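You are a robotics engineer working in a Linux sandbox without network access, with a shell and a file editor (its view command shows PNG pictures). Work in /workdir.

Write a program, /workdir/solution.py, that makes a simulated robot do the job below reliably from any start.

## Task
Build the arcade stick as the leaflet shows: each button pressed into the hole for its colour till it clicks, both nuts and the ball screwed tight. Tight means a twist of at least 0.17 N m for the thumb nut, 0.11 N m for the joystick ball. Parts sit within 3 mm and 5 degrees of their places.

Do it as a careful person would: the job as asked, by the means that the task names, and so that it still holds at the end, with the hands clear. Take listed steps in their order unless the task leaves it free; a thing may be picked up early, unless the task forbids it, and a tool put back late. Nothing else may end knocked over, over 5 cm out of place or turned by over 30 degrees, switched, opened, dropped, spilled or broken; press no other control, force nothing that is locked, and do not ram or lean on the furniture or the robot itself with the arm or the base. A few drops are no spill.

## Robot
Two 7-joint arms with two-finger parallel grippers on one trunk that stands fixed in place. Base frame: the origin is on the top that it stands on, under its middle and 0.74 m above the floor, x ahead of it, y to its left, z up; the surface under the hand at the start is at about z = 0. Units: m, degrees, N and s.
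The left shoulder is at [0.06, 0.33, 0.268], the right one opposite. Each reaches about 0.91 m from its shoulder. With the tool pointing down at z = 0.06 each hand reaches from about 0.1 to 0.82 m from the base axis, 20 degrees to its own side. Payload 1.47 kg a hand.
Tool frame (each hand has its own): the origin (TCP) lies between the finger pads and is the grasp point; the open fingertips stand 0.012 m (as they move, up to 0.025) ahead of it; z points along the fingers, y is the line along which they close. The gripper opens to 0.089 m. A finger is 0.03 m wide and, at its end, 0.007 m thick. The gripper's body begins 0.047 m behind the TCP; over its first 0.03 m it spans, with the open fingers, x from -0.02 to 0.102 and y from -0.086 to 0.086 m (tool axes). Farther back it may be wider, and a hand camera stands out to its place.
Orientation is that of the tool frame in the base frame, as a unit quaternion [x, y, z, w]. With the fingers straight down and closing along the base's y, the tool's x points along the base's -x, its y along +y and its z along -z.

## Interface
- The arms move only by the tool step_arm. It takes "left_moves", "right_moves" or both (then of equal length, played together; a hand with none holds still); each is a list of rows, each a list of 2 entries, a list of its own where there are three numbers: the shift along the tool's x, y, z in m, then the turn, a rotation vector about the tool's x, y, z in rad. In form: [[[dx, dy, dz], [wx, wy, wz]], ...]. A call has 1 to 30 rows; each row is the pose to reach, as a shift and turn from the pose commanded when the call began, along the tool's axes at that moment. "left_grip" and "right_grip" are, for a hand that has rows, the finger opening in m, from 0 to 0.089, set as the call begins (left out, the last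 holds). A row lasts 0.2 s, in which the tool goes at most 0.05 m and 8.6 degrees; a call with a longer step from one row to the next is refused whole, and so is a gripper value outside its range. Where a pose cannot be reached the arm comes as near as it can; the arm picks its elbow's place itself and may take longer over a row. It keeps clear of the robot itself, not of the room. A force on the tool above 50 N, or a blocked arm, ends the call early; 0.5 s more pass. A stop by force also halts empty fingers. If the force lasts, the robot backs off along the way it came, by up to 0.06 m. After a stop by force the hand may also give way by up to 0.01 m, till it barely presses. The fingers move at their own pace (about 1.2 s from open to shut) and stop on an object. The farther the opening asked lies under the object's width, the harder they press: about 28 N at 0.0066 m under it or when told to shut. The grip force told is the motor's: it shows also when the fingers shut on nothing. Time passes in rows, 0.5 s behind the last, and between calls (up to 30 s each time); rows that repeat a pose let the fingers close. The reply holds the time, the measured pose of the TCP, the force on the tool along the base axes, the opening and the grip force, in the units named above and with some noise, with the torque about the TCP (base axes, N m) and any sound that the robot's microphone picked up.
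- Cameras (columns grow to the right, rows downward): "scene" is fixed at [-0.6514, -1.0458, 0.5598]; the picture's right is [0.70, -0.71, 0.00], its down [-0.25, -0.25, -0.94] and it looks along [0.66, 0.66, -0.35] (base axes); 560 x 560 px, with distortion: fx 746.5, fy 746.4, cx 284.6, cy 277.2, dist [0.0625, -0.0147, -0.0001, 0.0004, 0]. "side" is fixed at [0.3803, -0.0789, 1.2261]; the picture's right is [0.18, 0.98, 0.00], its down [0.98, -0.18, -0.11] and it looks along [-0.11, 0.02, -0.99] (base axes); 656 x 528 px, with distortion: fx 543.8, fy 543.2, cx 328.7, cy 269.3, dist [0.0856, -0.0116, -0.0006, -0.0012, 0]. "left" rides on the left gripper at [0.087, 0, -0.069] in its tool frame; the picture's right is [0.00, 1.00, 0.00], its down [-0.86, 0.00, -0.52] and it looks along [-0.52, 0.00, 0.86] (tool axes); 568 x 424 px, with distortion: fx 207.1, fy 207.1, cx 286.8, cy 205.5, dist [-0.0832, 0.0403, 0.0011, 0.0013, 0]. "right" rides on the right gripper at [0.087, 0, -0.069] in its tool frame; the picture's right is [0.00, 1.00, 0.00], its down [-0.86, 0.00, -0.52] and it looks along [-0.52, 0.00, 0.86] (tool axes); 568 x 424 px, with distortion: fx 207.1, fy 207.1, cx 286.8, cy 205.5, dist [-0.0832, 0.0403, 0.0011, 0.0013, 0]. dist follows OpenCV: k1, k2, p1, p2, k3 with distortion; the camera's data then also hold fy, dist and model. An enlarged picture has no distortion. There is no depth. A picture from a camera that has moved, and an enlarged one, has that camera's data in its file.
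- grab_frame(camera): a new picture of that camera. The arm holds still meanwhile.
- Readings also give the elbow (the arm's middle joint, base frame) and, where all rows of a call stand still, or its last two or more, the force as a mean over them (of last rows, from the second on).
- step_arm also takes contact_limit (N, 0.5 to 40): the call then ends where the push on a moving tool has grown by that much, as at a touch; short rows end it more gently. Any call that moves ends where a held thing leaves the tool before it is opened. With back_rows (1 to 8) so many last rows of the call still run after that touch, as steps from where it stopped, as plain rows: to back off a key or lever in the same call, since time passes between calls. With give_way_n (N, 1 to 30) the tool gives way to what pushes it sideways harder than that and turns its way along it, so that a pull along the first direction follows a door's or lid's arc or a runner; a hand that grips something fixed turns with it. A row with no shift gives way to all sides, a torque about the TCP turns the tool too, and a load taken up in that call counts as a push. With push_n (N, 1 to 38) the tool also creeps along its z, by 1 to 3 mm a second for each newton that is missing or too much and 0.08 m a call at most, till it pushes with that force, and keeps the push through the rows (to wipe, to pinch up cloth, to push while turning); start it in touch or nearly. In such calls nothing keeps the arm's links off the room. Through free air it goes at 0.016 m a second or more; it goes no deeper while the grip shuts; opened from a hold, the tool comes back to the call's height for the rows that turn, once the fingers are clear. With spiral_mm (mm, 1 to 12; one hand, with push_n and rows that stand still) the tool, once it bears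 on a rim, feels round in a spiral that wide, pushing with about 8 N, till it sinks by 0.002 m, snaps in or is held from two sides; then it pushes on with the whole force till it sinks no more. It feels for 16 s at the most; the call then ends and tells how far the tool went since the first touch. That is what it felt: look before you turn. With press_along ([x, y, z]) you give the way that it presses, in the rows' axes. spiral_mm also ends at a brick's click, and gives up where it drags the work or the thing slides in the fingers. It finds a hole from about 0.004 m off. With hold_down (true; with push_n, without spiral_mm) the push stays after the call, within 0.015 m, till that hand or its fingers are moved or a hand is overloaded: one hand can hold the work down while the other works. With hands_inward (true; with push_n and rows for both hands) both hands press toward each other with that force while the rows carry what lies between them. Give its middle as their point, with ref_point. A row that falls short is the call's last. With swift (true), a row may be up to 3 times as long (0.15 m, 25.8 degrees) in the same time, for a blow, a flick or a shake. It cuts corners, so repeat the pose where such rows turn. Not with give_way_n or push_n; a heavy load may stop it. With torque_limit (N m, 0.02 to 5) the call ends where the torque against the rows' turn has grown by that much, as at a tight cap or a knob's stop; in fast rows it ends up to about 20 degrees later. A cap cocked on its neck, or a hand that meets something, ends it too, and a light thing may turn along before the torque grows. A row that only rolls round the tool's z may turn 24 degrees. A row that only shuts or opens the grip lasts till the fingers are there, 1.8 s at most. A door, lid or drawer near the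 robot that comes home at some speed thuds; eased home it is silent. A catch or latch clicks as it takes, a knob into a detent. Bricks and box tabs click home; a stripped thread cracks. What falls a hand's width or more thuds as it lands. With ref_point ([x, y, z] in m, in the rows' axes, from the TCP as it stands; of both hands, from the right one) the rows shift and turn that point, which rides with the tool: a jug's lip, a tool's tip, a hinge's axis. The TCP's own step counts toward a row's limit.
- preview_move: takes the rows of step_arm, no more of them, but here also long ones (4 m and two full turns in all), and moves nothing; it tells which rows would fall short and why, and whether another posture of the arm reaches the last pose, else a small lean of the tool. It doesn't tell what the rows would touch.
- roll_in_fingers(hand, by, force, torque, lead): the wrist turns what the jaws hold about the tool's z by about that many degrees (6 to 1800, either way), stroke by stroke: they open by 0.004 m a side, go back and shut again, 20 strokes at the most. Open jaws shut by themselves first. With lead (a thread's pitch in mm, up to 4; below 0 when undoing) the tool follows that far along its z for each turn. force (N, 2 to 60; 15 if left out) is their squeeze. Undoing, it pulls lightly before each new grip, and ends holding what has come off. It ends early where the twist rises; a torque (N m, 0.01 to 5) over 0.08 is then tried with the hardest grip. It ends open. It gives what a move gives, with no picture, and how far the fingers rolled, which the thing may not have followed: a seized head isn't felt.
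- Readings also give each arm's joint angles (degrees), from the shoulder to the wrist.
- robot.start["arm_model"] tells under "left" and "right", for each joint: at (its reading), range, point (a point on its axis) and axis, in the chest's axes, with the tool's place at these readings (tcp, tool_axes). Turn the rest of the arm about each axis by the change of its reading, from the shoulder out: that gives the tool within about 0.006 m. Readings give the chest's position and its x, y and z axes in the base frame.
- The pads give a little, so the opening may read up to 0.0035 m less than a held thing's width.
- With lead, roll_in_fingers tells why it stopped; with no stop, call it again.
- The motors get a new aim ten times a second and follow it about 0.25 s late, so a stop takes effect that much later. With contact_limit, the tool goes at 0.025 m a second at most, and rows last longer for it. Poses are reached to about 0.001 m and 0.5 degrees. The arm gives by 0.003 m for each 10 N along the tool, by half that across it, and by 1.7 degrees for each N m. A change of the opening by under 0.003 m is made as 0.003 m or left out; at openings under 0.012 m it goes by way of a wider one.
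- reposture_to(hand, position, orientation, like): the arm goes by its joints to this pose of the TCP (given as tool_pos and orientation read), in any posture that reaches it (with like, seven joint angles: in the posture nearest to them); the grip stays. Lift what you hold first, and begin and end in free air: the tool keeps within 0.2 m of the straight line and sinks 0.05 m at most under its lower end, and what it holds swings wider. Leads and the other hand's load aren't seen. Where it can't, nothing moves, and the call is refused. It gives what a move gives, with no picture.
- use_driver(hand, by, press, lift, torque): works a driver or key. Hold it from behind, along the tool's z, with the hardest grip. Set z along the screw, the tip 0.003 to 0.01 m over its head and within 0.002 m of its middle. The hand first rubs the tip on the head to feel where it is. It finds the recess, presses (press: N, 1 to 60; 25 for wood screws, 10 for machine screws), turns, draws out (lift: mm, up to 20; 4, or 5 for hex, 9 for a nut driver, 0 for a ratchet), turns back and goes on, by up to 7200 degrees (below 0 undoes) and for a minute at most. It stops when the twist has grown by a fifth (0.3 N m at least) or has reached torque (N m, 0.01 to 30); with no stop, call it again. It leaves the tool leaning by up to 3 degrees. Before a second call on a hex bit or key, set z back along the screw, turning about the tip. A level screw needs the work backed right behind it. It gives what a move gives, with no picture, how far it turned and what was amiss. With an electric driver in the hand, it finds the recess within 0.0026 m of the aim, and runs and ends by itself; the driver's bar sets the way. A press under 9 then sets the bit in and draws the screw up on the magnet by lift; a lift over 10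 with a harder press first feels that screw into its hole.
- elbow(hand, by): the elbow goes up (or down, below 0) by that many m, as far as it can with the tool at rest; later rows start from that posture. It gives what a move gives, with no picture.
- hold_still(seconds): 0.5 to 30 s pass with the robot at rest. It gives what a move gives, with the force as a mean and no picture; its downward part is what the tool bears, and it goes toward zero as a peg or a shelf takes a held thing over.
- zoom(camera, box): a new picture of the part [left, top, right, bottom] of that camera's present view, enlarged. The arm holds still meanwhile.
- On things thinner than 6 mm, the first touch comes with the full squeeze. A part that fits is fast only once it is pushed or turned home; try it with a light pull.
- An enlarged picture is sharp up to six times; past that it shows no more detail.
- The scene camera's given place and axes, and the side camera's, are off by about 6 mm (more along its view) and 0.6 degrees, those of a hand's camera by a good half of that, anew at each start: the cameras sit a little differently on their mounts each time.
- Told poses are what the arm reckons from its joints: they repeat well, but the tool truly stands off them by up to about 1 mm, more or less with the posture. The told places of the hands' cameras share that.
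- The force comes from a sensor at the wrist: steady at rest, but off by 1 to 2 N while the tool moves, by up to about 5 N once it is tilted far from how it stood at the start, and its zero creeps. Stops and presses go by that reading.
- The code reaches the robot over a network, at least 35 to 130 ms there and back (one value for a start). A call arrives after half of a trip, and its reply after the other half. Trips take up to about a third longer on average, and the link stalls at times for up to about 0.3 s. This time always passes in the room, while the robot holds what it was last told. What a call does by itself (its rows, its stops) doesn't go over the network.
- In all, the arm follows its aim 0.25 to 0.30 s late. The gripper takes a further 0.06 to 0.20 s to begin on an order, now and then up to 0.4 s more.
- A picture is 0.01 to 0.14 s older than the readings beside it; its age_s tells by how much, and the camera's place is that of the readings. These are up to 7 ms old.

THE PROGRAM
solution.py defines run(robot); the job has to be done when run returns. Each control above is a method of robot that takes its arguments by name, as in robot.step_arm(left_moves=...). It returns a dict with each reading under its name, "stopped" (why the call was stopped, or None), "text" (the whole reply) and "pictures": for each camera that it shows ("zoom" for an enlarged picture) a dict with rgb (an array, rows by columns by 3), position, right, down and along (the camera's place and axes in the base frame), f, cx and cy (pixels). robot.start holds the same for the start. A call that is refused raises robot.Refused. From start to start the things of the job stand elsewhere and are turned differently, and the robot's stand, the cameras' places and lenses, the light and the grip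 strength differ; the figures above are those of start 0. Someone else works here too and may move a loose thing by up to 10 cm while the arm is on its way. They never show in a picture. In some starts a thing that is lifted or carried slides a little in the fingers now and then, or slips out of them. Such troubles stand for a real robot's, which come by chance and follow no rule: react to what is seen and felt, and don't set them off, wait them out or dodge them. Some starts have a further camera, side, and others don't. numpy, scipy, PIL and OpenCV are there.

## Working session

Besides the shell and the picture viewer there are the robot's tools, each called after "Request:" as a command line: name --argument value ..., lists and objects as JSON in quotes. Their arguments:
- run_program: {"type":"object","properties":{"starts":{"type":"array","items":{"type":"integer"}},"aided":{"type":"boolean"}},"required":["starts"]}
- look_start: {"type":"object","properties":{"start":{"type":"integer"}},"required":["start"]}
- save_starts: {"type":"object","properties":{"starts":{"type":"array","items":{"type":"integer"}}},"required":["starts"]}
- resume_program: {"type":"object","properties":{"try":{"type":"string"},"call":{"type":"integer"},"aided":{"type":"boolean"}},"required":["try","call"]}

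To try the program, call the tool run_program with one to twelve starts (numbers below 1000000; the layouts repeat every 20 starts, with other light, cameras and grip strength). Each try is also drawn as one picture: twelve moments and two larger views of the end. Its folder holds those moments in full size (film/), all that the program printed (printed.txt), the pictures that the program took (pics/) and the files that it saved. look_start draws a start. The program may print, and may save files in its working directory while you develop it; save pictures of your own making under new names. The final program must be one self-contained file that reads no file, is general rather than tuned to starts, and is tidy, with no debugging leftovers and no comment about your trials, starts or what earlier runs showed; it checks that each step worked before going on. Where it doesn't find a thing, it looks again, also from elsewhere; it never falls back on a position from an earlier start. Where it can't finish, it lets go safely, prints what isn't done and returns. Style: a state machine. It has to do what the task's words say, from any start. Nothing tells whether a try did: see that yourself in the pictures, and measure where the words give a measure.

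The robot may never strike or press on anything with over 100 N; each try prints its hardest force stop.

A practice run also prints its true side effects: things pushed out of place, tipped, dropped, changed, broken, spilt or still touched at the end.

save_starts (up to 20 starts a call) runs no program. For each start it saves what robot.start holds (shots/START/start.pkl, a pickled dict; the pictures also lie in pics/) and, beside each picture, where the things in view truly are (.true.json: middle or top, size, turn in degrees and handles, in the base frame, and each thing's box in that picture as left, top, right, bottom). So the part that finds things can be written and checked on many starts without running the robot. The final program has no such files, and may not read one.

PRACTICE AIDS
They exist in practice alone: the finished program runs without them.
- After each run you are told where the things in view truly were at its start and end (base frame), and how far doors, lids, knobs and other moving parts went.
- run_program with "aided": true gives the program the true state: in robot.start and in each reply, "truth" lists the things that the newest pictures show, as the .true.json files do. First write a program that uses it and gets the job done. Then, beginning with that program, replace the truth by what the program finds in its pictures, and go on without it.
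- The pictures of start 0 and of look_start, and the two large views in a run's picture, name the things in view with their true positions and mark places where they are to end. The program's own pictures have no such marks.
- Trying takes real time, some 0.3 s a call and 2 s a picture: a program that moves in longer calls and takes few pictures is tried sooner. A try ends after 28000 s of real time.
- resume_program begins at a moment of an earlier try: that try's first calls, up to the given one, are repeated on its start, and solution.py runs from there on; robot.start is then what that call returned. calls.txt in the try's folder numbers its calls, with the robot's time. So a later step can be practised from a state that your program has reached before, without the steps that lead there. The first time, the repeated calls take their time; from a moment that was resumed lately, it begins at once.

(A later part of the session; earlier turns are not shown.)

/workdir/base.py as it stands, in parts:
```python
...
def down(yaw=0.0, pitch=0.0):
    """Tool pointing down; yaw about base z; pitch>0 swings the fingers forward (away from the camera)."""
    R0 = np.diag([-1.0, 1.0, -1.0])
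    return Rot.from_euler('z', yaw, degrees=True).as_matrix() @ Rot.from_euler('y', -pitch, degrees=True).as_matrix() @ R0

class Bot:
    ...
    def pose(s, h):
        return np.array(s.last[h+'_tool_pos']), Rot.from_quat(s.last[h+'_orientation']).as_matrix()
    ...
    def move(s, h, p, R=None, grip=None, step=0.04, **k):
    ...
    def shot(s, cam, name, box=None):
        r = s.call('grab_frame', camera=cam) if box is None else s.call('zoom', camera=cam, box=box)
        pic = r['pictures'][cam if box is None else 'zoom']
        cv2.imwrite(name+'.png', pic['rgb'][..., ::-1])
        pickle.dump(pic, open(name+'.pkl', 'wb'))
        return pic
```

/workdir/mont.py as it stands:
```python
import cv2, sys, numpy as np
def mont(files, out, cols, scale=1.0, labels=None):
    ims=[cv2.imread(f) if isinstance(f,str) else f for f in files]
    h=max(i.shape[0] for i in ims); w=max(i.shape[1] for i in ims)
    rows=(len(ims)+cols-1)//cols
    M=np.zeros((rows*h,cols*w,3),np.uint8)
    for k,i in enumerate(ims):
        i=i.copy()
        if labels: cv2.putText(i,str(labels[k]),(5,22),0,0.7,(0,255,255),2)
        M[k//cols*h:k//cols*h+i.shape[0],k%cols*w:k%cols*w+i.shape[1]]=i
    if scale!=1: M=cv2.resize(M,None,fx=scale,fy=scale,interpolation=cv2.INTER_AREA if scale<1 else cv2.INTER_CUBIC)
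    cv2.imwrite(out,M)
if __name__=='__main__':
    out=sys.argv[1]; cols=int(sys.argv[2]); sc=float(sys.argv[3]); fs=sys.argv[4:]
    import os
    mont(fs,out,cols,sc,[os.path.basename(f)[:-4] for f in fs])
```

Request:
run_program --starts '[0]' --aided true

```text
start 0: the program ran to its end; ended at 3 s after 8 calls; force stops 0; side effects: none; picture: runs/002_start0/film.png
truly, at the start (base frame, m): circuit board middle [0.506, 0.297, 0.017], turned -131.0 degrees; joystick unit middle [0.477, -0.035, 0.039], turned -14.0 degrees; button panel middle [0.27, 0.296, 0.026], turned -108.0 degrees; shaft sleeve middle [0.459, -0.187, 0.023], turned -28.0 degrees; dust washer middle [0.454, -0.425, 0.019], turned -90.0 degrees; thumb nut middle [0.3, -0.307, 0.007], turned 4.0 degrees; thumb nut middle [0.377, -0.319, 0.007], turned -135.0 degrees; orange arcade button middle [0.351, -0.532, 0.015], turned -153.0 degrees; teal arcade button middle [0.132, 0.022, 0.015], turned -54.0 degrees; white arcade button middle [0.135, -0.065, 0.015], turned -141.0 degrees; purple arcade button middle [0.175, -0.239, 0.015], turned -50.0 degrees; teal arcade button middle [0.388, -0.26, 0.015], turned 61.0 degrees; purple arcade button middle [0.151, -0.55, 0.015], turned 78.0 degrees; orange arcade button middle [0.623, -0.377, 0.015], turned -5.0 degrees; white arcade button middle [0.171, -0.451, 0.015], turned -15.0 degrees; start button middle [0.428, -0.108, 0.015], turned -42.0 degrees
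truly, at the end (base frame, m): circuit board middle [0.506, 0.297, 0.017], turned -131.0 degrees; joystick unit middle [0.477, -0.035, 0.039], turned -14.0 degrees; button panel middle [0.27, 0.296, 0.026], turned -108.0 degrees; shaft sleeve middle [0.459, -0.187, 0.023], turned -28.0 degrees; dust washer middle [0.454, -0.425, 0.019], turned -90.0 degrees; thumb nut middle [0.3, -0.307, 0.007], turned 4.0 degrees; thumb nut middle [0.377, -0.319, 0.007], turned -135.0 degrees; orange arcade button middle [0.351, -0.532, 0.015], turned -153.0 degrees; teal arcade button middle [0.132, 0.022, 0.015], turned -54.0 degrees; white arcade button middle [0.135, -0.065, 0.015], turned -141.0 degrees; purple arcade button middle [0.175, -0.239, 0.015], turned -50.0 degrees; teal arcade button middle [0.388, -0.26, 0.015], turned 61.0 degrees; purple arcade button middle [0.151, -0.55, 0.015], turned 78.0 degrees; orange arcade button middle [0.623, -0.377, 0.015], turned -5.0 degrees; white arcade button middle [0.171, -0.451, 0.015], turned -15.0 degrees; start button middle [0.428, -0.108, 0.015], turned -42.0 degrees
.0026, 0.8284]), 'along': array([ 8.284e-01,  1.000e-04, -5.601e-01]), 'f': 197.0, 'cx': 287.2, 'cy': 205.0, 'age_s': 0.087, 'rgb': (421, 568, 3)}
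[{'name': 'circuit board', 'centre': [0.506, 0.297, 0.017], 'size': [0.144, 0.076, 0.014], 'yaw': -131.0, 'tilt': 8, 'foot_top_z': [0.0, 0.034]}, {'name': 'joystick unit', 'centre': [0.477, -0.035, 0.039], 'size': [0.054, 0.054, 0.078], 'yaw': -14.0, 'tilt': 0, 'foot_top_z': [0.0, 0.078]}, {'name': 'button panel', 'centre': [0.27, 0.296, 0.026], 'size': [0.28, 0.16, 0.004], 'yaw': -108.0, 'tilt': 0, 'foot_top_z': [0.024, 0.028]}, {'name': 'shaft sleeve', 'centre': [0.459, -0.187, 0.023], 'size': [0.014, 0.014, 0.03], 'yaw': -28.0, 'tilt': 0, 'foot_top_z': [0.008, 0.038]}, {'name': 'dust washer', 'centre': [0.454, -0.425, 0.019], 'size': [0.038, 0.038, 0.002], 'yaw': -90.0, 'tilt': 0, 'foot_top_z': [0.018, 0.021]}, {'name': 'thumb nut', 'centre': [0.3, -0.307, 0.007], 'size': [0.025, 0.025, 0.013], 'yaw': 4.0, 'tilt': 0, 'foot_top_z': [0.0, 0.013]}, {'name': 'thumb nut', 'centre': [0.377, -0.319, 0.007], 'size': [0.025, 0.025, 0.013], 'yaw': -135.0, 'tilt': 0, 'foot_top_z': [0.0, 0.013]}, {'name': 'orange arcade button', 'centre': [0.351, -0.532, 0.015], 'size': [0.033, 0.033, 0.031], 'yaw': -153.0, 'tilt': 0, 'foot_top_z': [0.0, 0.031]}, {'name': 'teal arcade button', 'centre': [0.132, 0.022, 0.015], 'size': [0.033, 0.033, 0.031], 'yaw': -54.0, 'tilt': 0, 'foot_top_z': [0.0, 0.031]}, {'name': 'white arcade button', 'centre': [0.135, -0.065, 0.015], 'size': [0.033, 0.033, 0.031], 'yaw': -141.0, 'tilt': 0, 'foot_top_z': [0.0, 0.031]}, {'name': 'purple arcade button', 'centre': [0.175, -0.239, 0.015], 'size': [0.033, 0.033, 0.031], 'yaw': -50.0, 'tilt': 0, 'foot_top_z': [0.0, 0.031]}, {'name': 'teal arcade button', 'centre': [0.388, -0.26, 0.015], 'size': [0.033, 0.033, 0.031], 'yaw': 61.0, 'tilt': 0, 'foot_top_z': [0.0, 0.031]}, {'name': 'purple arcade button', 'centre': [0.151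, -0.55, 0.015], 'size': [0.033, 0.033, 0.031], 'yaw': 78.0, 'tilt': 0, 'foot_top_z': [0.0, 0.031]}, {'name': 'orange arcade button', 'centre': [0.623, -0.377, 0.015], 'size': [0.033, 0.033, 0.031], 'yaw': -5.0, 'tilt': 0, 'foot_top_z': [0.0, 0.031]}, {'name': 'white arcade button', 'centre': [0.171, -0.451, 0.015], 'size': [0.033, 0.033, 0.031], 'yaw': -15.0, 'tilt': 0, 'foot_top_z': [0.0, 0.031]}, {'name': 'start button', 'centre': [0.428, -0.108, 0.015], 'size': [0.027, 0.027, 0.031], 'yaw': -42.0, 'tilt': 0, 'foot_top_z': [0.0, 0.031]}]
```

```bash
cd /workdir; ls . runs/* runs/*/*/; cat runs/002_start0/calls.txt; cut -c1-700 runs/002_start0/printed.txt | grep -v '^left_\|^right_\|^chest' | head -60
```

```text
.:
base.py
mont.py
my
pics
runs
shots
solution.py
start0

runs/002_start0:
calls.txt
film
film.png
leaf.pkl
leaf.png
pics
printed.txt
sc.pkl
sc.png
solution.py

runs/002_start0/film/:
00_0s.png
01_0s.png
02_0s.png
03_0s.png
04_0s.png
05_0s.png
06_3s.png
07_3s.png
08_3s.png
09_3s.png
10_3s.png
11_3s.png

runs/002_start0/pics/:
000_left.json
000_left.png
000_right.json
000_right.png
000_scene.json
000_scene.png
000_side.json
000_side.png
003_left.json
003_left.png
004_zoom.json
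004_zoom.png
005_zoom.json
005_zoom.png
006_zoom.json
006_zoom.png
007_zoom.json
007_zoom.png
008_zoom.json
008_zoom.png
1 1.1 s step_arm
2 2.5 s step_arm
3 2.6 s grab_frame
4 2.7 s zoom
5 2.8 s zoom
6 2.8 s zoom
7 2.9 s zoom
8 3.0 s zoom
['stopped', 'text', 't', 'left_tool_pos', 'left_orientation', 'left_ft_force', 'left_torque', 'left_width', 'left_finger_force', 'left_joint angles', 'left_elbow', 'right_tool_pos', 'right_orientation', 'right_ft_force', 'right_torque', 'right_width', 'right_finger_force', 'right_joint angles', 'right_elbow', 'chest position', 'chest axes', 'truth', 'pictures', 'arm_model']
t: 1.1
right joints allow a turn about the tool's z of: [100.0, -360.0]
dict_keys(['stopped', 'text', 't', 'left_tool_pos', 'left_orientation', 'left_ft_force', 'left_torque', 'left_width', 'left_finger_force', 'left_joint angles', 'left_elbow', 'right_tool_pos', 'right_orientation', 'right_ft_force', 'right_torque', 'right_width', 'right_finger_force', 'right_joint angles', 'right_elbow', "right joints allow a turn about the tool's z of", 'chest position', 'chest axes', 'truth', 'pictures']) dict_keys([])
t: 2.5
left joints allow a turn about the tool's z of: [60.0, -300.0]
1.90 times; it has an f, cx and cy of its own {'position': array([ 0.3926, -0.08  ,  0.3268]), 'right': array([-0.0011,  1.    , -0.0025]), 'down': array([0.5599, 0.0026, 0.8286]), 'along': array([ 8.286e-01, -5.000e-04, -5.599e-01]), 'f': 392.7, 'cx': 274.4, 'cy': 408.6, 'age_s': 0.081, 'rgb': (421, 568, 3)}
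3.92 times; it has an f, cx and cy of its own {'position': array([ 0.3926, -0.0799,  0.3268]), 'right': array([-0.001 ,  1.    , -0.0025]), 'down': array([0.5597, 0.0026, 0.8286]), 'along': array([ 8.286e-01, -6.000e-04, -5.597e-01]), 'f': 812.1, 'cx': 639.9, 'cy': 845.1, 'age_s': 0.07, 'rgb': (421, 568, 3)}
1.81 times; it has an f, cx and cy of its own {'position': array([ 0.3926, -0.0797,  0.3266]), 'right': array([-0.001 ,  1.    , -0.0023]), 'down': array([0.56  , 0.0024, 0.8285]), 'along': array([ 8.285e-01, -4.000e-04, -5.600e-01]), 'f': 374.7, 'cx': 260.1, 'cy': 502.9, 'age_s': 0.074, 'rgb': (421, 568, 3)}
0.95 times; it has an f, cx and cy of its own {'position': array([ 0.3926, -0.0797,  0.3267]), 'right': array([-0.0015,  1.    , -0.0021]), 'down': array([0.5601, 0.0026, 0.8284]), 'along': array([ 8.284e-01,  1.000e-04, -5.601e-01]), 'f': 197.0, 'cx': 287.2, 'cy': 205.0, 'age_s': 0.087, 'rgb': (421, 568, 3)}
[{'name': 'circuit board', 'centre': [0.506, 0.297, 0.017], 'size': [0.144, 0.076, 0.014], 'yaw': -131.0, 'tilt': 8, 'foot_top_z': [0.0, 0.034]}, {'name': 'joystick unit', 'centre': [0.477, -0.035, 0.039], 'size': [0.054, 0.054, 0.078], 'yaw': -14.0, 'tilt': 0, 'foot_top_z': [0.0, 0.078]}, {'name': 'button panel', 'centre': [0.27, 0.296, 0.026], 'size': [0.28, 0.16, 0.004], 'yaw': -108.0, 'tilt': 0, 'foot_top_z': [0.024, 0.028]}, {'name': 'shaft sleeve', 'centre': [0.459, -0.187, 0.023], 'size': [0.014, 0.014, 0.03], 'yaw': -28.0, 'tilt': 0, 'foot_top_z': [0.008, 0.038]}, {'name': 'dust washer', 'centre': [0.454, -0.425, 0.019], 'size': [0.038, 0.038, 0.002], 'yaw': -90.0, 'tilt': 0, 'foot_t
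```

View /workdir/runs/002_start0/leaf.png

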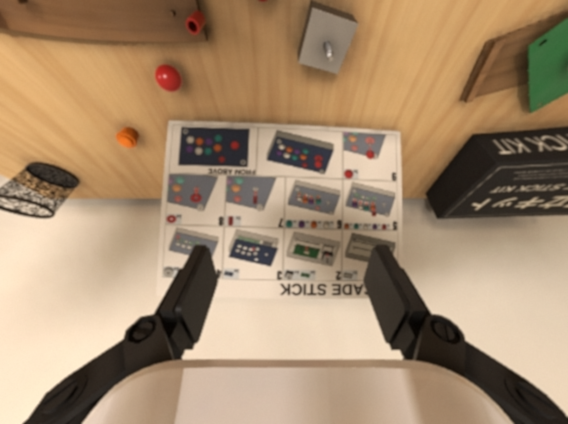

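```bash
cd /workdir; cat base.py > solution.py; cat >> solution.py <<'E'

def run(robot):
    b = Bot(robot)
    r = b.move('right', [0.35, -0.5, 0.35], down(0))
    r = b.move('left', [0.56, -0.10, 0.33], down(0, 38))
    b.shot('left', 'leaf')
    for j in range(3):
        for i in range(3):
            b.shot('left', f'z{j}{i}', [140+i*95, 20+j*68, 140+i*95+110, 20+j*68+82])
E
```

```text
(no output)
```

Request:
run_program --starts '[0]'

```text
start 0: the program ran to its end; ended at 4 s after 12 calls; force stops 0; side effects: none; picture: runs/003_start0/film.png
truly, at the start (base frame, m): circuit board middle [0.506, 0.297, 0.017], turned -131.0 degrees; joystick unit middle [0.477, -0.035, 0.039], turned -14.0 degrees; button panel middle [0.27, 0.296, 0.026], turned -108.0 degrees; shaft sleeve middle [0.459, -0.187, 0.023], turned -28.0 degrees; dust washer middle [0.454, -0.425, 0.019], turned -90.0 degrees; thumb nut middle [0.3, -0.307, 0.007], turned 4.0 degrees; thumb nut middle [0.377, -0.319, 0.007], turned -135.0 degrees; orange arcade button middle [0.351, -0.532, 0.015], turned -153.0 degrees; teal arcade button middle [0.132, 0.022, 0.015], turned -54.0 degrees; white arcade button middle [0.135, -0.065, 0.015], turned -141.0 degrees; purple arcade button middle [0.175, -0.239, 0.015], turned -50.0 degrees; teal arcade button middle [0.388, -0.26, 0.015], turned 61.0 degrees; purple arcade button middle [0.151, -0.55, 0.015], turned 78.0 degrees; orange arcade button middle [0.623, -0.377, 0.015], turned -5.0 degrees; white arcade button middle [0.171, -0.451, 0.015], turned -15.0 degrees; start button middle [0.428, -0.108, 0.015], turned -42.0 degrees
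truly, at the end (base frame, m): circuit board middle [0.506, 0.297, 0.017], turned -131.0 degrees; joystick unit middle [0.477, -0.035, 0.039], turned -14.0 degrees; button panel middle [0.27, 0.296, 0.026], turned -108.0 degrees; shaft sleeve middle [0.459, -0.187, 0.023], turned -28.0 degrees; dust washer middle [0.454, -0.425, 0.019], turned -90.0 degrees; thumb nut middle [0.3, -0.307, 0.007], turned 4.0 degrees; thumb nut middle [0.377, -0.319, 0.007], turned -135.0 degrees; orange arcade button middle [0.351, -0.532, 0.015], turned -153.0 degrees; teal arcade button middle [0.132, 0.022, 0.015], turned -54.0 degrees; white arcade button middle [0.135, -0.065, 0.015], turned -141.0 degrees; purple arcade button middle [0.175, -0.239, 0.015], turned -50.0 degrees; teal arcade button middle [0.388, -0.26, 0.015], turned 61.0 degrees; purple arcade button middle [0.151, -0.55, 0.015], turned 78.0 degrees; orange arcade button middle [0.623, -0.377, 0.015], turned -5.0 degrees; white arcade button middle [0.171, -0.451, 0.015], turned -15.0 degrees; start button middle [0.428, -0.108, 0.015], turned -42.0 degrees
```

```bash
cd /workdir; python3 - <<'E'
import pickle,cv2,numpy as np
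# stitch the zooms on a common pinhole canvas
ps=[pickle.load(open(f'runs/003_start0/z{j}{i}.pkl','rb')) for j in range(3) for i in range(3)]
f=1100; W,H=1750,1300; cx,cy=850,1080
C=np.zeros((H,W,3),np.uint8)
for p in ps:
    s=f/p['f']; M=np.array([[s,0,cx-s*p['cx']],[0,s,cy-s*p['cy']]])
    w=cv2.warpAffine(p['rgb'],M,(W,H),flags=cv2.INTER_CUBIC); m=cv2.warpAffine(np.ones(p['rgb'].shape[:2],np.uint8),M,(W,H),flags=0)
    m=cv2.erode(m,np.ones((5,5)))
    C[m>0]=w[m>0]
cv2.imwrite('my/leaf.png',C[::-1,::-1,::-1])
E
```

```text
(no output)
```

View /workdir/my/leaf.png

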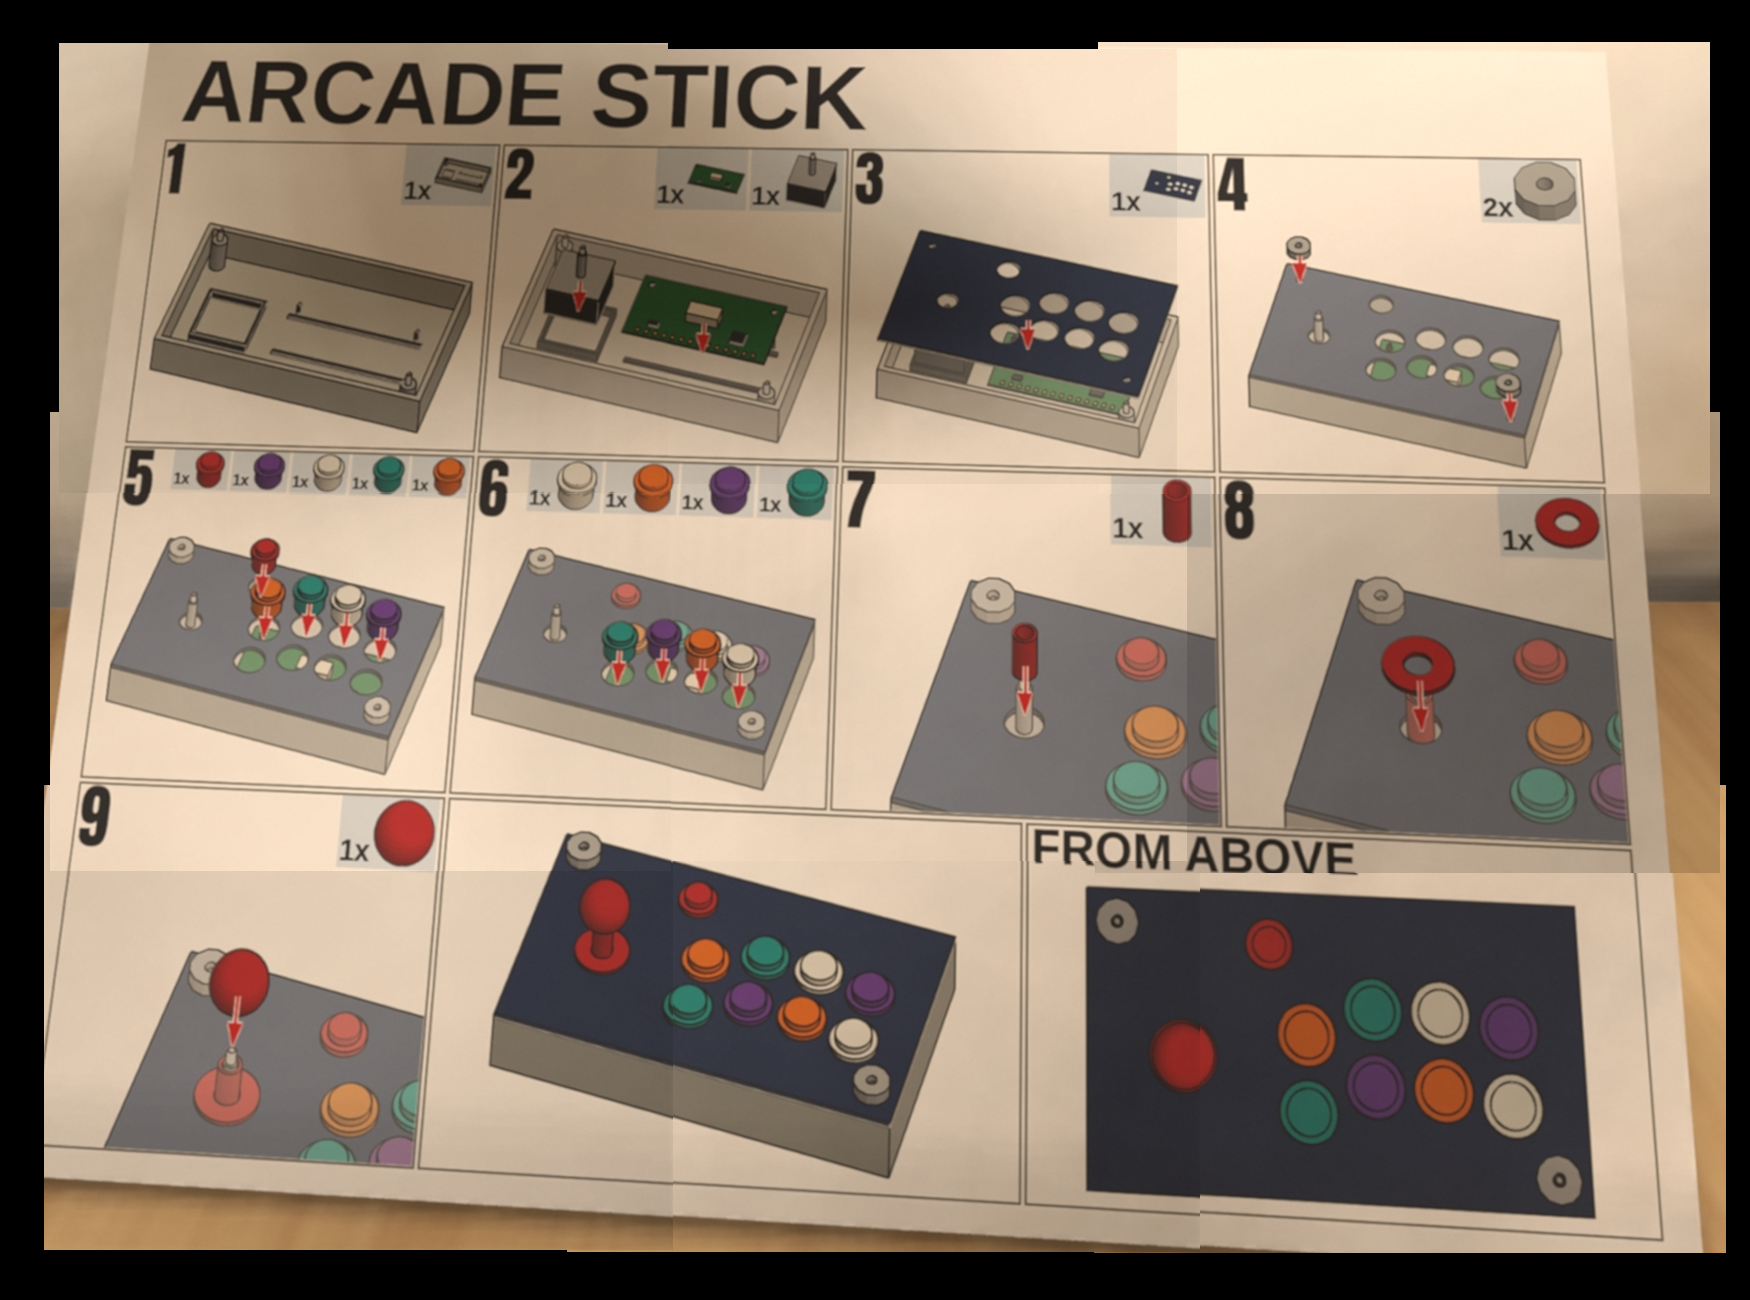

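```bash
cd /workdir; cat >> base.py <<'E'
    def look(s, h, P, name, size=0.1):
        """zoom on world point P, field about `size` metres wide"""
        p, R = s.pose(h)
        c = p + R @ np.array([0.087, 0, -0.069])
        A = R @ np.array([[0, 1, 0], [-0.8565, 0, -0.516], [-0.516, 0, 0.8565]]).T
        q = A.T @ (np.array(P)-c)
        x, y = q[:2]/q[2]; r2 = x*x+y*y; k = 1-0.0832*r2+0.0403*r2*r2
        u, v = 286.8+207.1*x*k, 205.5+207.1*y*k
        w = max(207.1*size/q[2], 90)/2; hh = w*424/568
        box = [int(max(0, u-w)), int(max(0, v-hh)), int(min(568, u+w)), int(min(424, v+hh))]
        return s.shot(h, name, box)
E
cat base.py > solution.py; cat >> solution.py <<'E'

def run(robot):
    b = Bot(robot)
    b.move('left', [0.33, -0.04, 0.20], down(-12))
    b.shot('left', 'case'); b.look('left', [0.29, -0.045, 0.02], 'case_z', 0.33)
    b.move('left', [0.28, -0.04, 0.14], down(-12, 10))
    b.look('left', [0.31, 0.04, 0.02], 'case_l', 0.16); b.look('left', [0.28, -0.1, 0.02], 'case_r', 0.2)
    b.move('left', [0.42, -0.035, 0.12], down(0, 20))
    b.look('left', [0.477, -0.035, 0.04], 'joy', 0.13); b.look('left', [0.428, -0.108, 0.015], 'start', 0.06)
    b.move('left', [0.42, 0.297, 0.14], down(0, 0))
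    b.move('left', [0.49, 0.297, 0.10], down(0, 10))
    b.look('left', [0.506, 0.297, 0.017], 'board', 0.22)
    b.move('left', [0.33, 0.296, 0.20], down(-18))
    b.look('left', [0.27, 0.296, 0.026], 'panel', 0.33)
    b.move('right', [0.42, -0.425, 0.08], down(0, 20))
    b.look('right', [0.454, -0.425, 0.019], 'washer', 0.08)
    b.look('right', [0.351, -0.532, 0.015], 'button0', 0.06)
    b.move('right', [0.42, -0.30, 0.08], down(0, 20))
    b.look('right', [0.454, -0.37, 0.019], 'peg', 0.08)
    b.look('right', [0.377, -0.319, 0.007], 'nut', 0.05)
    b.look('right', [0.388, -0.26, 0.015], 'button', 0.06)
    b.move('right', [0.43, -0.2, 0.08], down(0, 25))
    b.look('right', [0.459, -0.187, 0.023], 'sleeve', 0.06)
    b.look('right', [0.52, -0.25, 0.017], 'ball', 0.1)
    b.move('right', [0.55, -0.377, 0.08], down(0, 35))
    b.look('right', [0.623, -0.377, 0.015], 'button2', 0.06)
    b.shot('scene', 'sc_panel', [110, 210, 230, 300])
    b.shot('scene', 'sc_grip', [380, 200, 560, 340])
E
sed -i "s/^def run(robot):/def run(robot):/" solution.py
```

```text
(no output)
```

Request:
run_program --starts '[0]'

```text
start 0: the program ran to its end; ended at 18 s after 28 calls; force stops 0; side effects: none; picture: runs/004_start0/film.png
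truly, at the start (base frame, m): circuit board middle [0.506, 0.297, 0.017], turned -131.0 degrees; joystick unit middle [0.477, -0.035, 0.039], turned -14.0 degrees; button panel middle [0.27, 0.296, 0.026], turned -108.0 degrees; shaft sleeve middle [0.459, -0.187, 0.023], turned -28.0 degrees; dust washer middle [0.454, -0.425, 0.019], turned -90.0 degrees; thumb nut middle [0.3, -0.307, 0.007], turned 4.0 degrees; thumb nut middle [0.377, -0.319, 0.007], turned -135.0 degrees; orange arcade button middle [0.351, -0.532, 0.015], turned -153.0 degrees; teal arcade button middle [0.132, 0.022, 0.015], turned -54.0 degrees; white arcade button middle [0.135, -0.065, 0.015], turned -141.0 degrees; purple arcade button middle [0.175, -0.239, 0.015], turned -50.0 degrees; teal arcade button middle [0.388, -0.26, 0.015], turned 61.0 degrees; purple arcade button middle [0.151, -0.55, 0.015], turned 78.0 degrees; orange arcade button middle [0.623, -0.377, 0.015], turned -5.0 degrees; white arcade button middle [0.171, -0.451, 0.015], turned -15.0 degrees; start button middle [0.428, -0.108, 0.015], turned -42.0 degrees
truly, at the end (base frame, m): circuit board middle [0.506, 0.297, 0.017], turned -131.0 degrees; joystick unit middle [0.477, -0.035, 0.039], turned -14.0 degrees; button panel middle [0.27, 0.296, 0.026], turned -108.0 degrees; shaft sleeve middle [0.459, -0.187, 0.023], turned -28.0 degrees; dust washer middle [0.454, -0.425, 0.019], turned -90.0 degrees; thumb nut middle [0.3, -0.307, 0.007], turned 4.0 degrees; thumb nut middle [0.377, -0.319, 0.007], turned -135.0 degrees; orange arcade button middle [0.351, -0.532, 0.015], turned -153.0 degrees; teal arcade button middle [0.132, 0.022, 0.015], turned -54.0 degrees; white arcade button middle [0.135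, -0.065, 0.015], turned -141.0 degrees; purple arcade button middle [0.175, -0.239, 0.015], turned -50.0 degrees; teal arcade button middle [0.388, -0.26, 0.015], turned 61.0 degrees; purple arcade button middle [0.151, -0.55, 0.015], turned 78.0 degrees; orange arcade button middle [0.623, -0.377, 0.015], turned -5.0 degrees; white arcade button middle [0.171, -0.451, 0.015], turned -15.0 degrees; start button middle [0.428, -0.108, 0.015], turned -42.0 degrees
```

```bash
cd /workdir/runs/004_start0; python3 ../../mont.py ../../my/a.png 3 1 case_z.png case_l.png case_r.png joy.png board.png panel.png sc_panel.png case.png start.png;  python3 ../../mont.py ../../my/b.png 3 1 washer.png button0.png peg.png nut.png button.png sleeve.png ball.png button2.png
```

```text
(no output)
```

View /workdir/my/a.png

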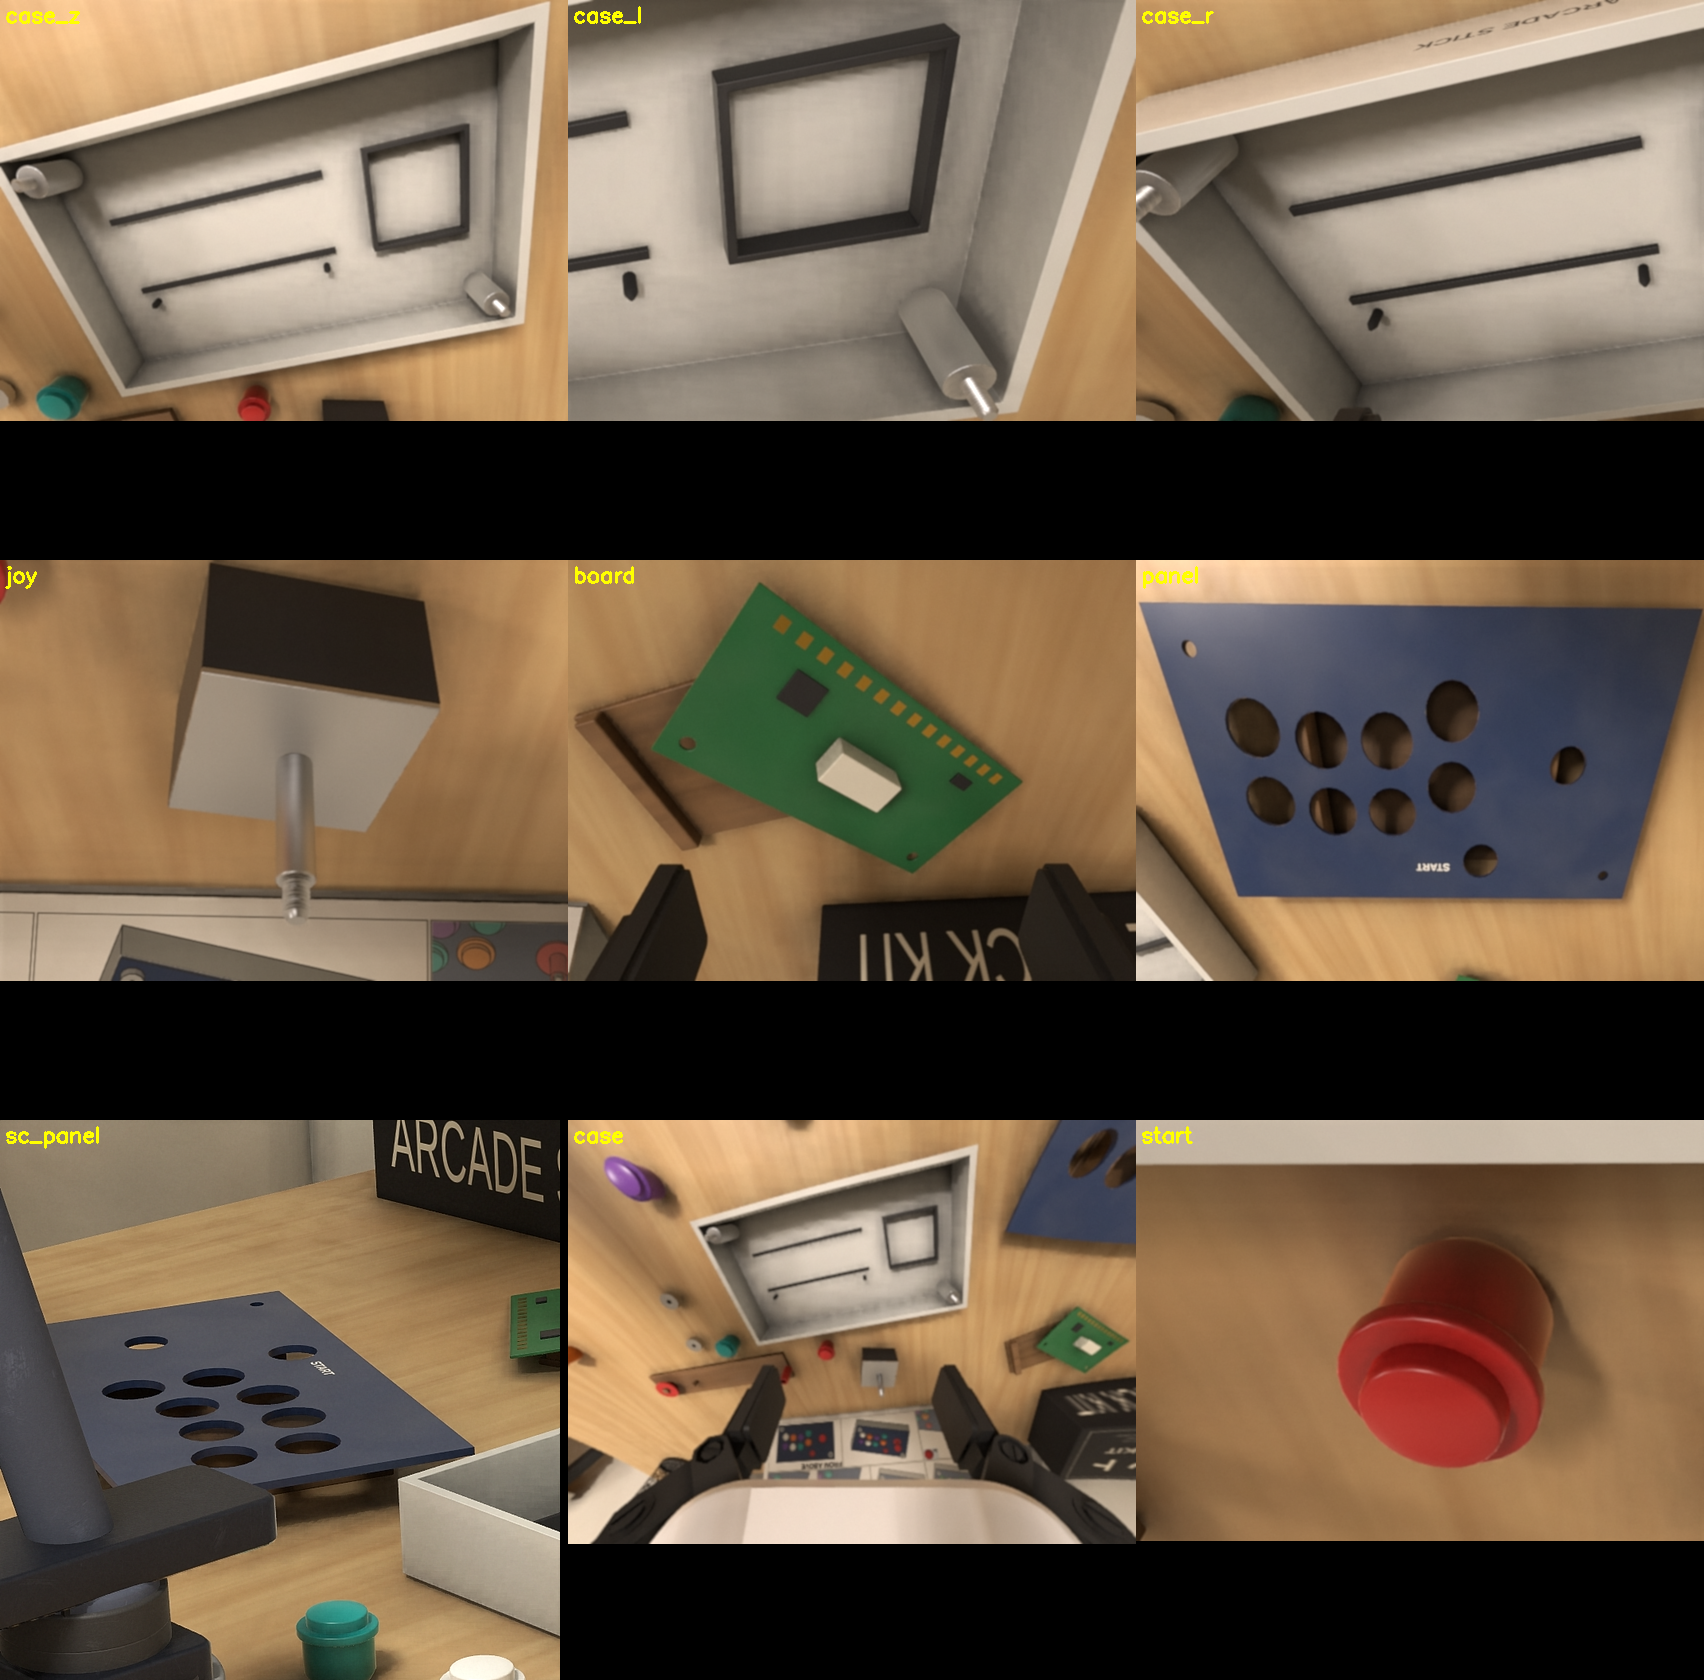

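View /workdir/my/b.png

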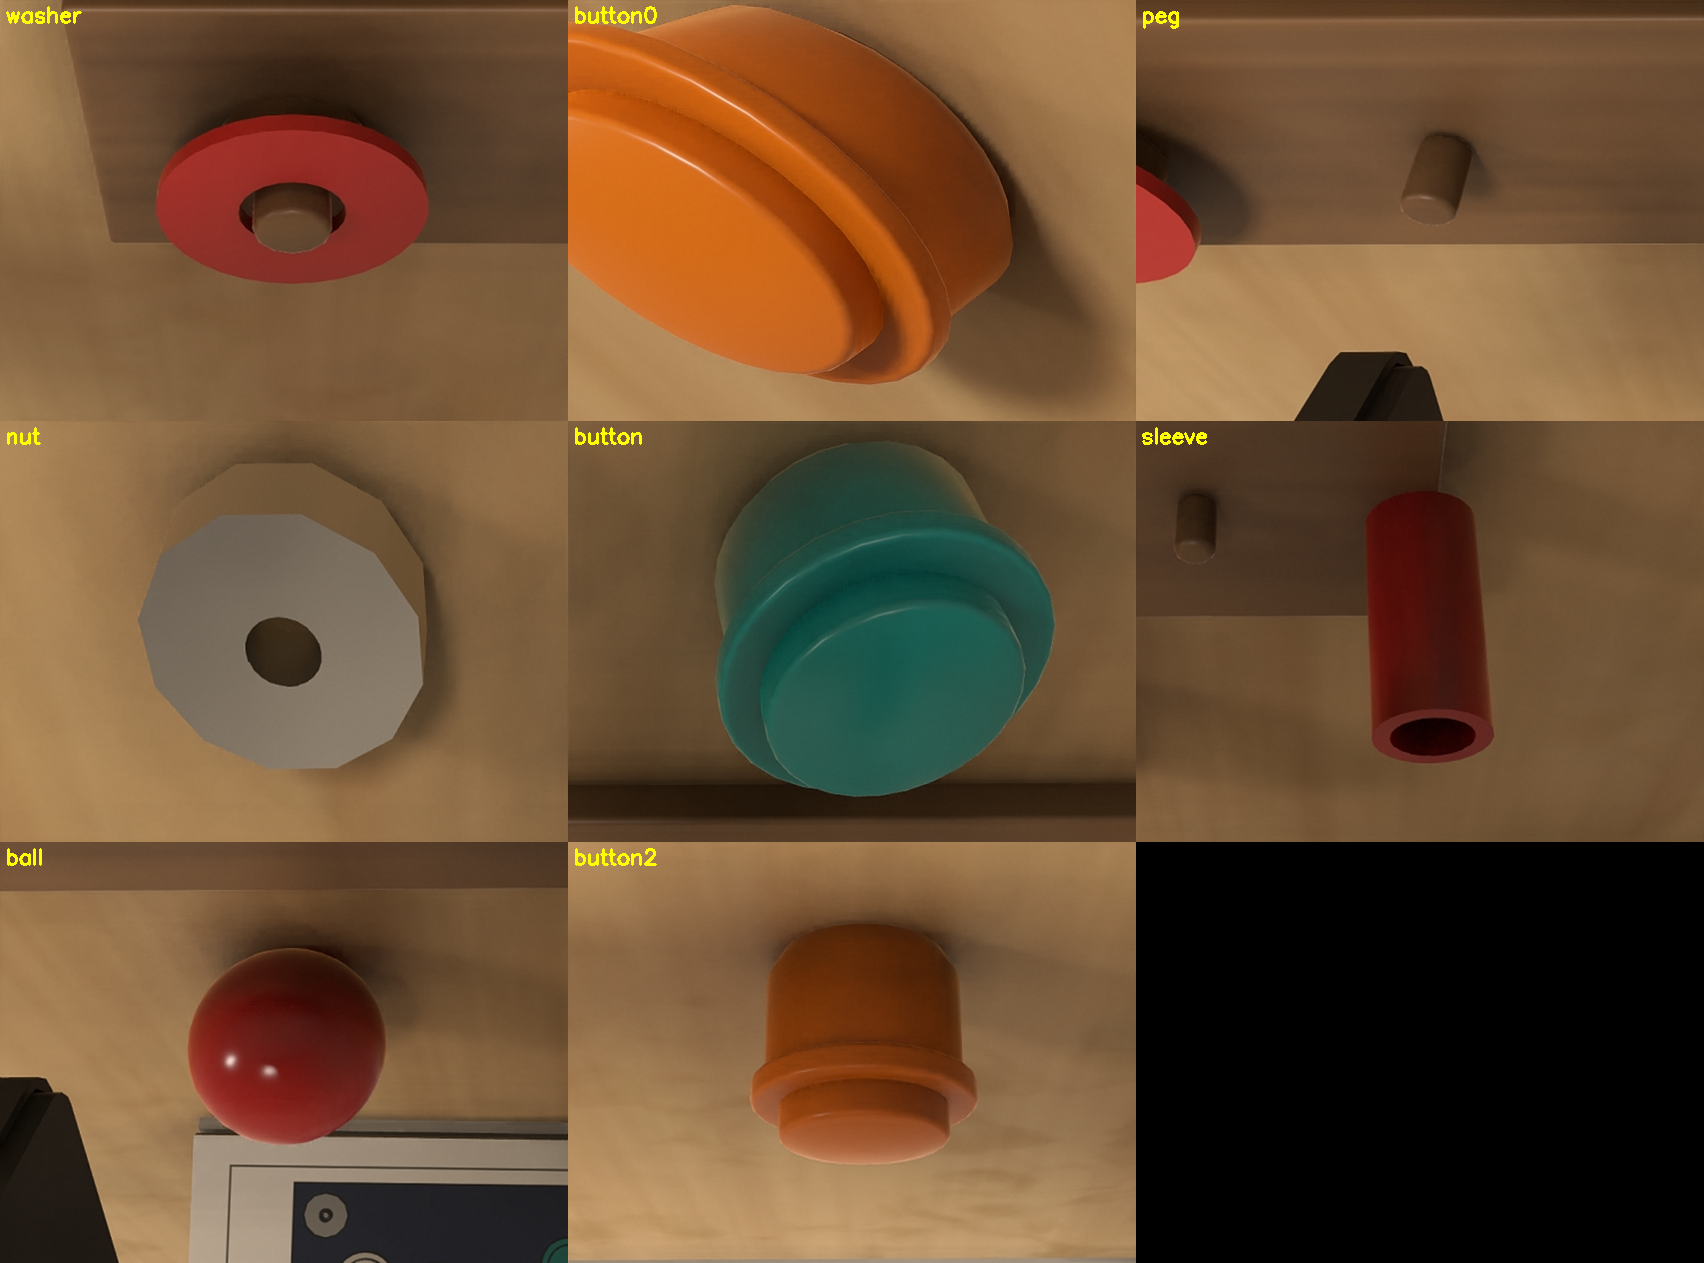

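```bash
cd /workdir
cat > base.py <<'E'
import numpy as np, cv2, pickle
from scipy.spatial.transform import Rotation as Rot

def down(yaw=0.0, pitch=0.0):
    R0 = np.diag([-1.0, 1.0, -1.0])
    return Rot.from_euler('z', yaw, degrees=True).as_matrix() @ Rot.from_euler('y', -pitch, degrees=True).as_matrix() @ R0

class Bot:
    def __init__(s, robot):
        s.r = robot; s.last = robot.start; s.n = 0
    def pose(s, h):
        return np.array(s.last[h+'_tool_pos']), Rot.from_quat(s.last[h+'_orientation']).as_matrix()
    def call(s, name, **k):
        r = getattr(s.r, name)(**k)
        if 'left_tool_pos' in r: s.last = r
        return r
    def move(s, h, p, R=None, grip=None, step=0.04, **k):
        p0, R0 = s.pose(h)
        R = R0 if R is None else R
        d = R0.T @ (np.array(p)-p0); w = Rot.from_matrix(R0.T @ R).as_rotvec()
        n = max(1, int(np.ceil(max(np.linalg.norm(d)/step, np.degrees(np.linalg.norm(w))/8))))
        if n > 29:
            f = 28/n
            s.move(h, p0+(np.array(p)-p0)*f, R0 @ Rot.from_rotvec(w*f).as_matrix(), grip, step, **k)
            return s.move(h, p, R, grip, step, **k)
        rows = [[(d*(i+1)/n).tolist(), (w*(i+1)/n).tolist()] for i in range(n)]
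        a = {h+'_moves': rows+rows[-1:]}
        if grip is not None: a[h+'_grip'] = grip
        r = s.call('step_arm', **a, **k)
        p1, R1 = s.pose(h)
        print(h, np.round(p, 4), 'err', np.round((p1-p)*1e3, 1), round(np.degrees(Rot.from_matrix(R1.T@R).magnitude()), 2), 'q', r[h+'_joint angles'], 'F', r[h+'_ft_force'], 'w', r[h+'_width'], r[h+'_finger_force'], r['stopped'] or '')
        return r
    def shot(s, cam, name, box=None):
        r = s.call('grab_frame', camera=cam) if box is None else s.call('zoom', camera=cam, box=box)
        pic = dict(r['pictures'][cam if box is None else 'zoom'])
        pic['read'] = {k: v for k, v in s.last.items() if k not in ('pictures', 'text')}; pic['cam'] = cam
        cv2.imwrite(name+'.png', pic['rgb'][..., ::-1])
        pickle.dump(pic, open(name+'.pkl', 'wb'))
        return pic
    def look(s, h, P, name, size=0.1):
        p, R = s.pose(h)
        c = p + R @ np.array([0.087, 0, -0.069])
        A = R @ np.array([[0, 1, 0], [-0.8565, 0, -0.516], [-0.516, 0, 0.8565]]).T
        q = A.T @ (np.array(P)-c)
        x, y = q[:2]/q[2]; r2 = x*x+y*y; k = 1-0.0832*r2+0.0403*r2*r2
        u, v = 286.8+207.1*x*k, 205.5+207.1*y*k
        w = max(207.1*size/q[2], 90)/2; hh = w*424/568
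        box = [int(max(0, u-w)), int(max(0, v-hh)), int(min(568, u+w)), int(min(424, v+hh))]
        return s.shot(h, name, box)
E
cat base.py > solution.py; cat >> solution.py <<'E'

def run(robot):
    b = Bot(robot)
    def orbit(h, name, P, z, yaws, size, pitch=0):
        for k, y in enumerate(yaws):
            b.move(h, [P[0], P[1], z], down(y, pitch))
            b.look(h, P, f'{name}{k}', size)
    C = np.array([0.29, -0.045, 0.02])
    b.move('left', [0.33, -0.04, 0.20], down(0))
    orbit('left', 'case', C, 0.17, [0, 78, 168, 258], 0.36)
    u = np.array([np.sin(np.radians(-12)), -np.cos(np.radians(-12)), 0])
    orbit('left', 'casel', C-u*0.08, 0.11, [258, 168, 78, 0], 0.2)
    orbit('left', 'caser', C+u*0.06, 0.11, [0, 78, 168, 258], 0.22)
    orbit('left', 'joy', [0.477, -0.035, 0.04], 0.12, [258, 168, 78, 0], 0.15)
    b.move('left', [0.45, 0.2, 0.15], down(40))
    orbit('left', 'board', [0.506, 0.297, 0.017], 0.07, [40, 130, 220, 310], 0.19)
    b.move('left', [0.4, 0.296, 0.17], down(310))
    orbit('left', 'panel', [0.29, 0.296, 0.026], 0.17, [310, 220, 130, 40], 0.38)
    b.move('left', [0.35, 0.1, 0.2], down(0), grip=0.03)
    b.move('right', [0.35, -0.3, 0.3], down(90))
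    b.move('right', [0.35, -0.08, 0.22], down(90, 50))
    b.look('right', [0.35, 0.1, 0.21], 'fing0', 0.1); b.shot('right', 'fing0w')
    b.move('left', [0.35, 0.1, 0.2], down(90), grip=0.03)
    b.look('right', [0.35, 0.1, 0.21], 'fing1', 0.1); b.look('right', [0.35, 0.1, 0.26], 'fing1w', 0.25)
    b.move('left', [0.35, 0.1, 0.2], down(90), grip=0.089); b.call('hold_still', seconds=1)
    b.look('right', [0.35, 0.1, 0.26], 'fing2w', 0.25)
    b.move('left', [0.35, 0.1, 0.2], down(90), grip=0.0); b.call('hold_still', seconds=1.5)
    b.look('right', [0.35, 0.1, 0.26], 'fing3w', 0.25)
E
```

```text
(no output)
```

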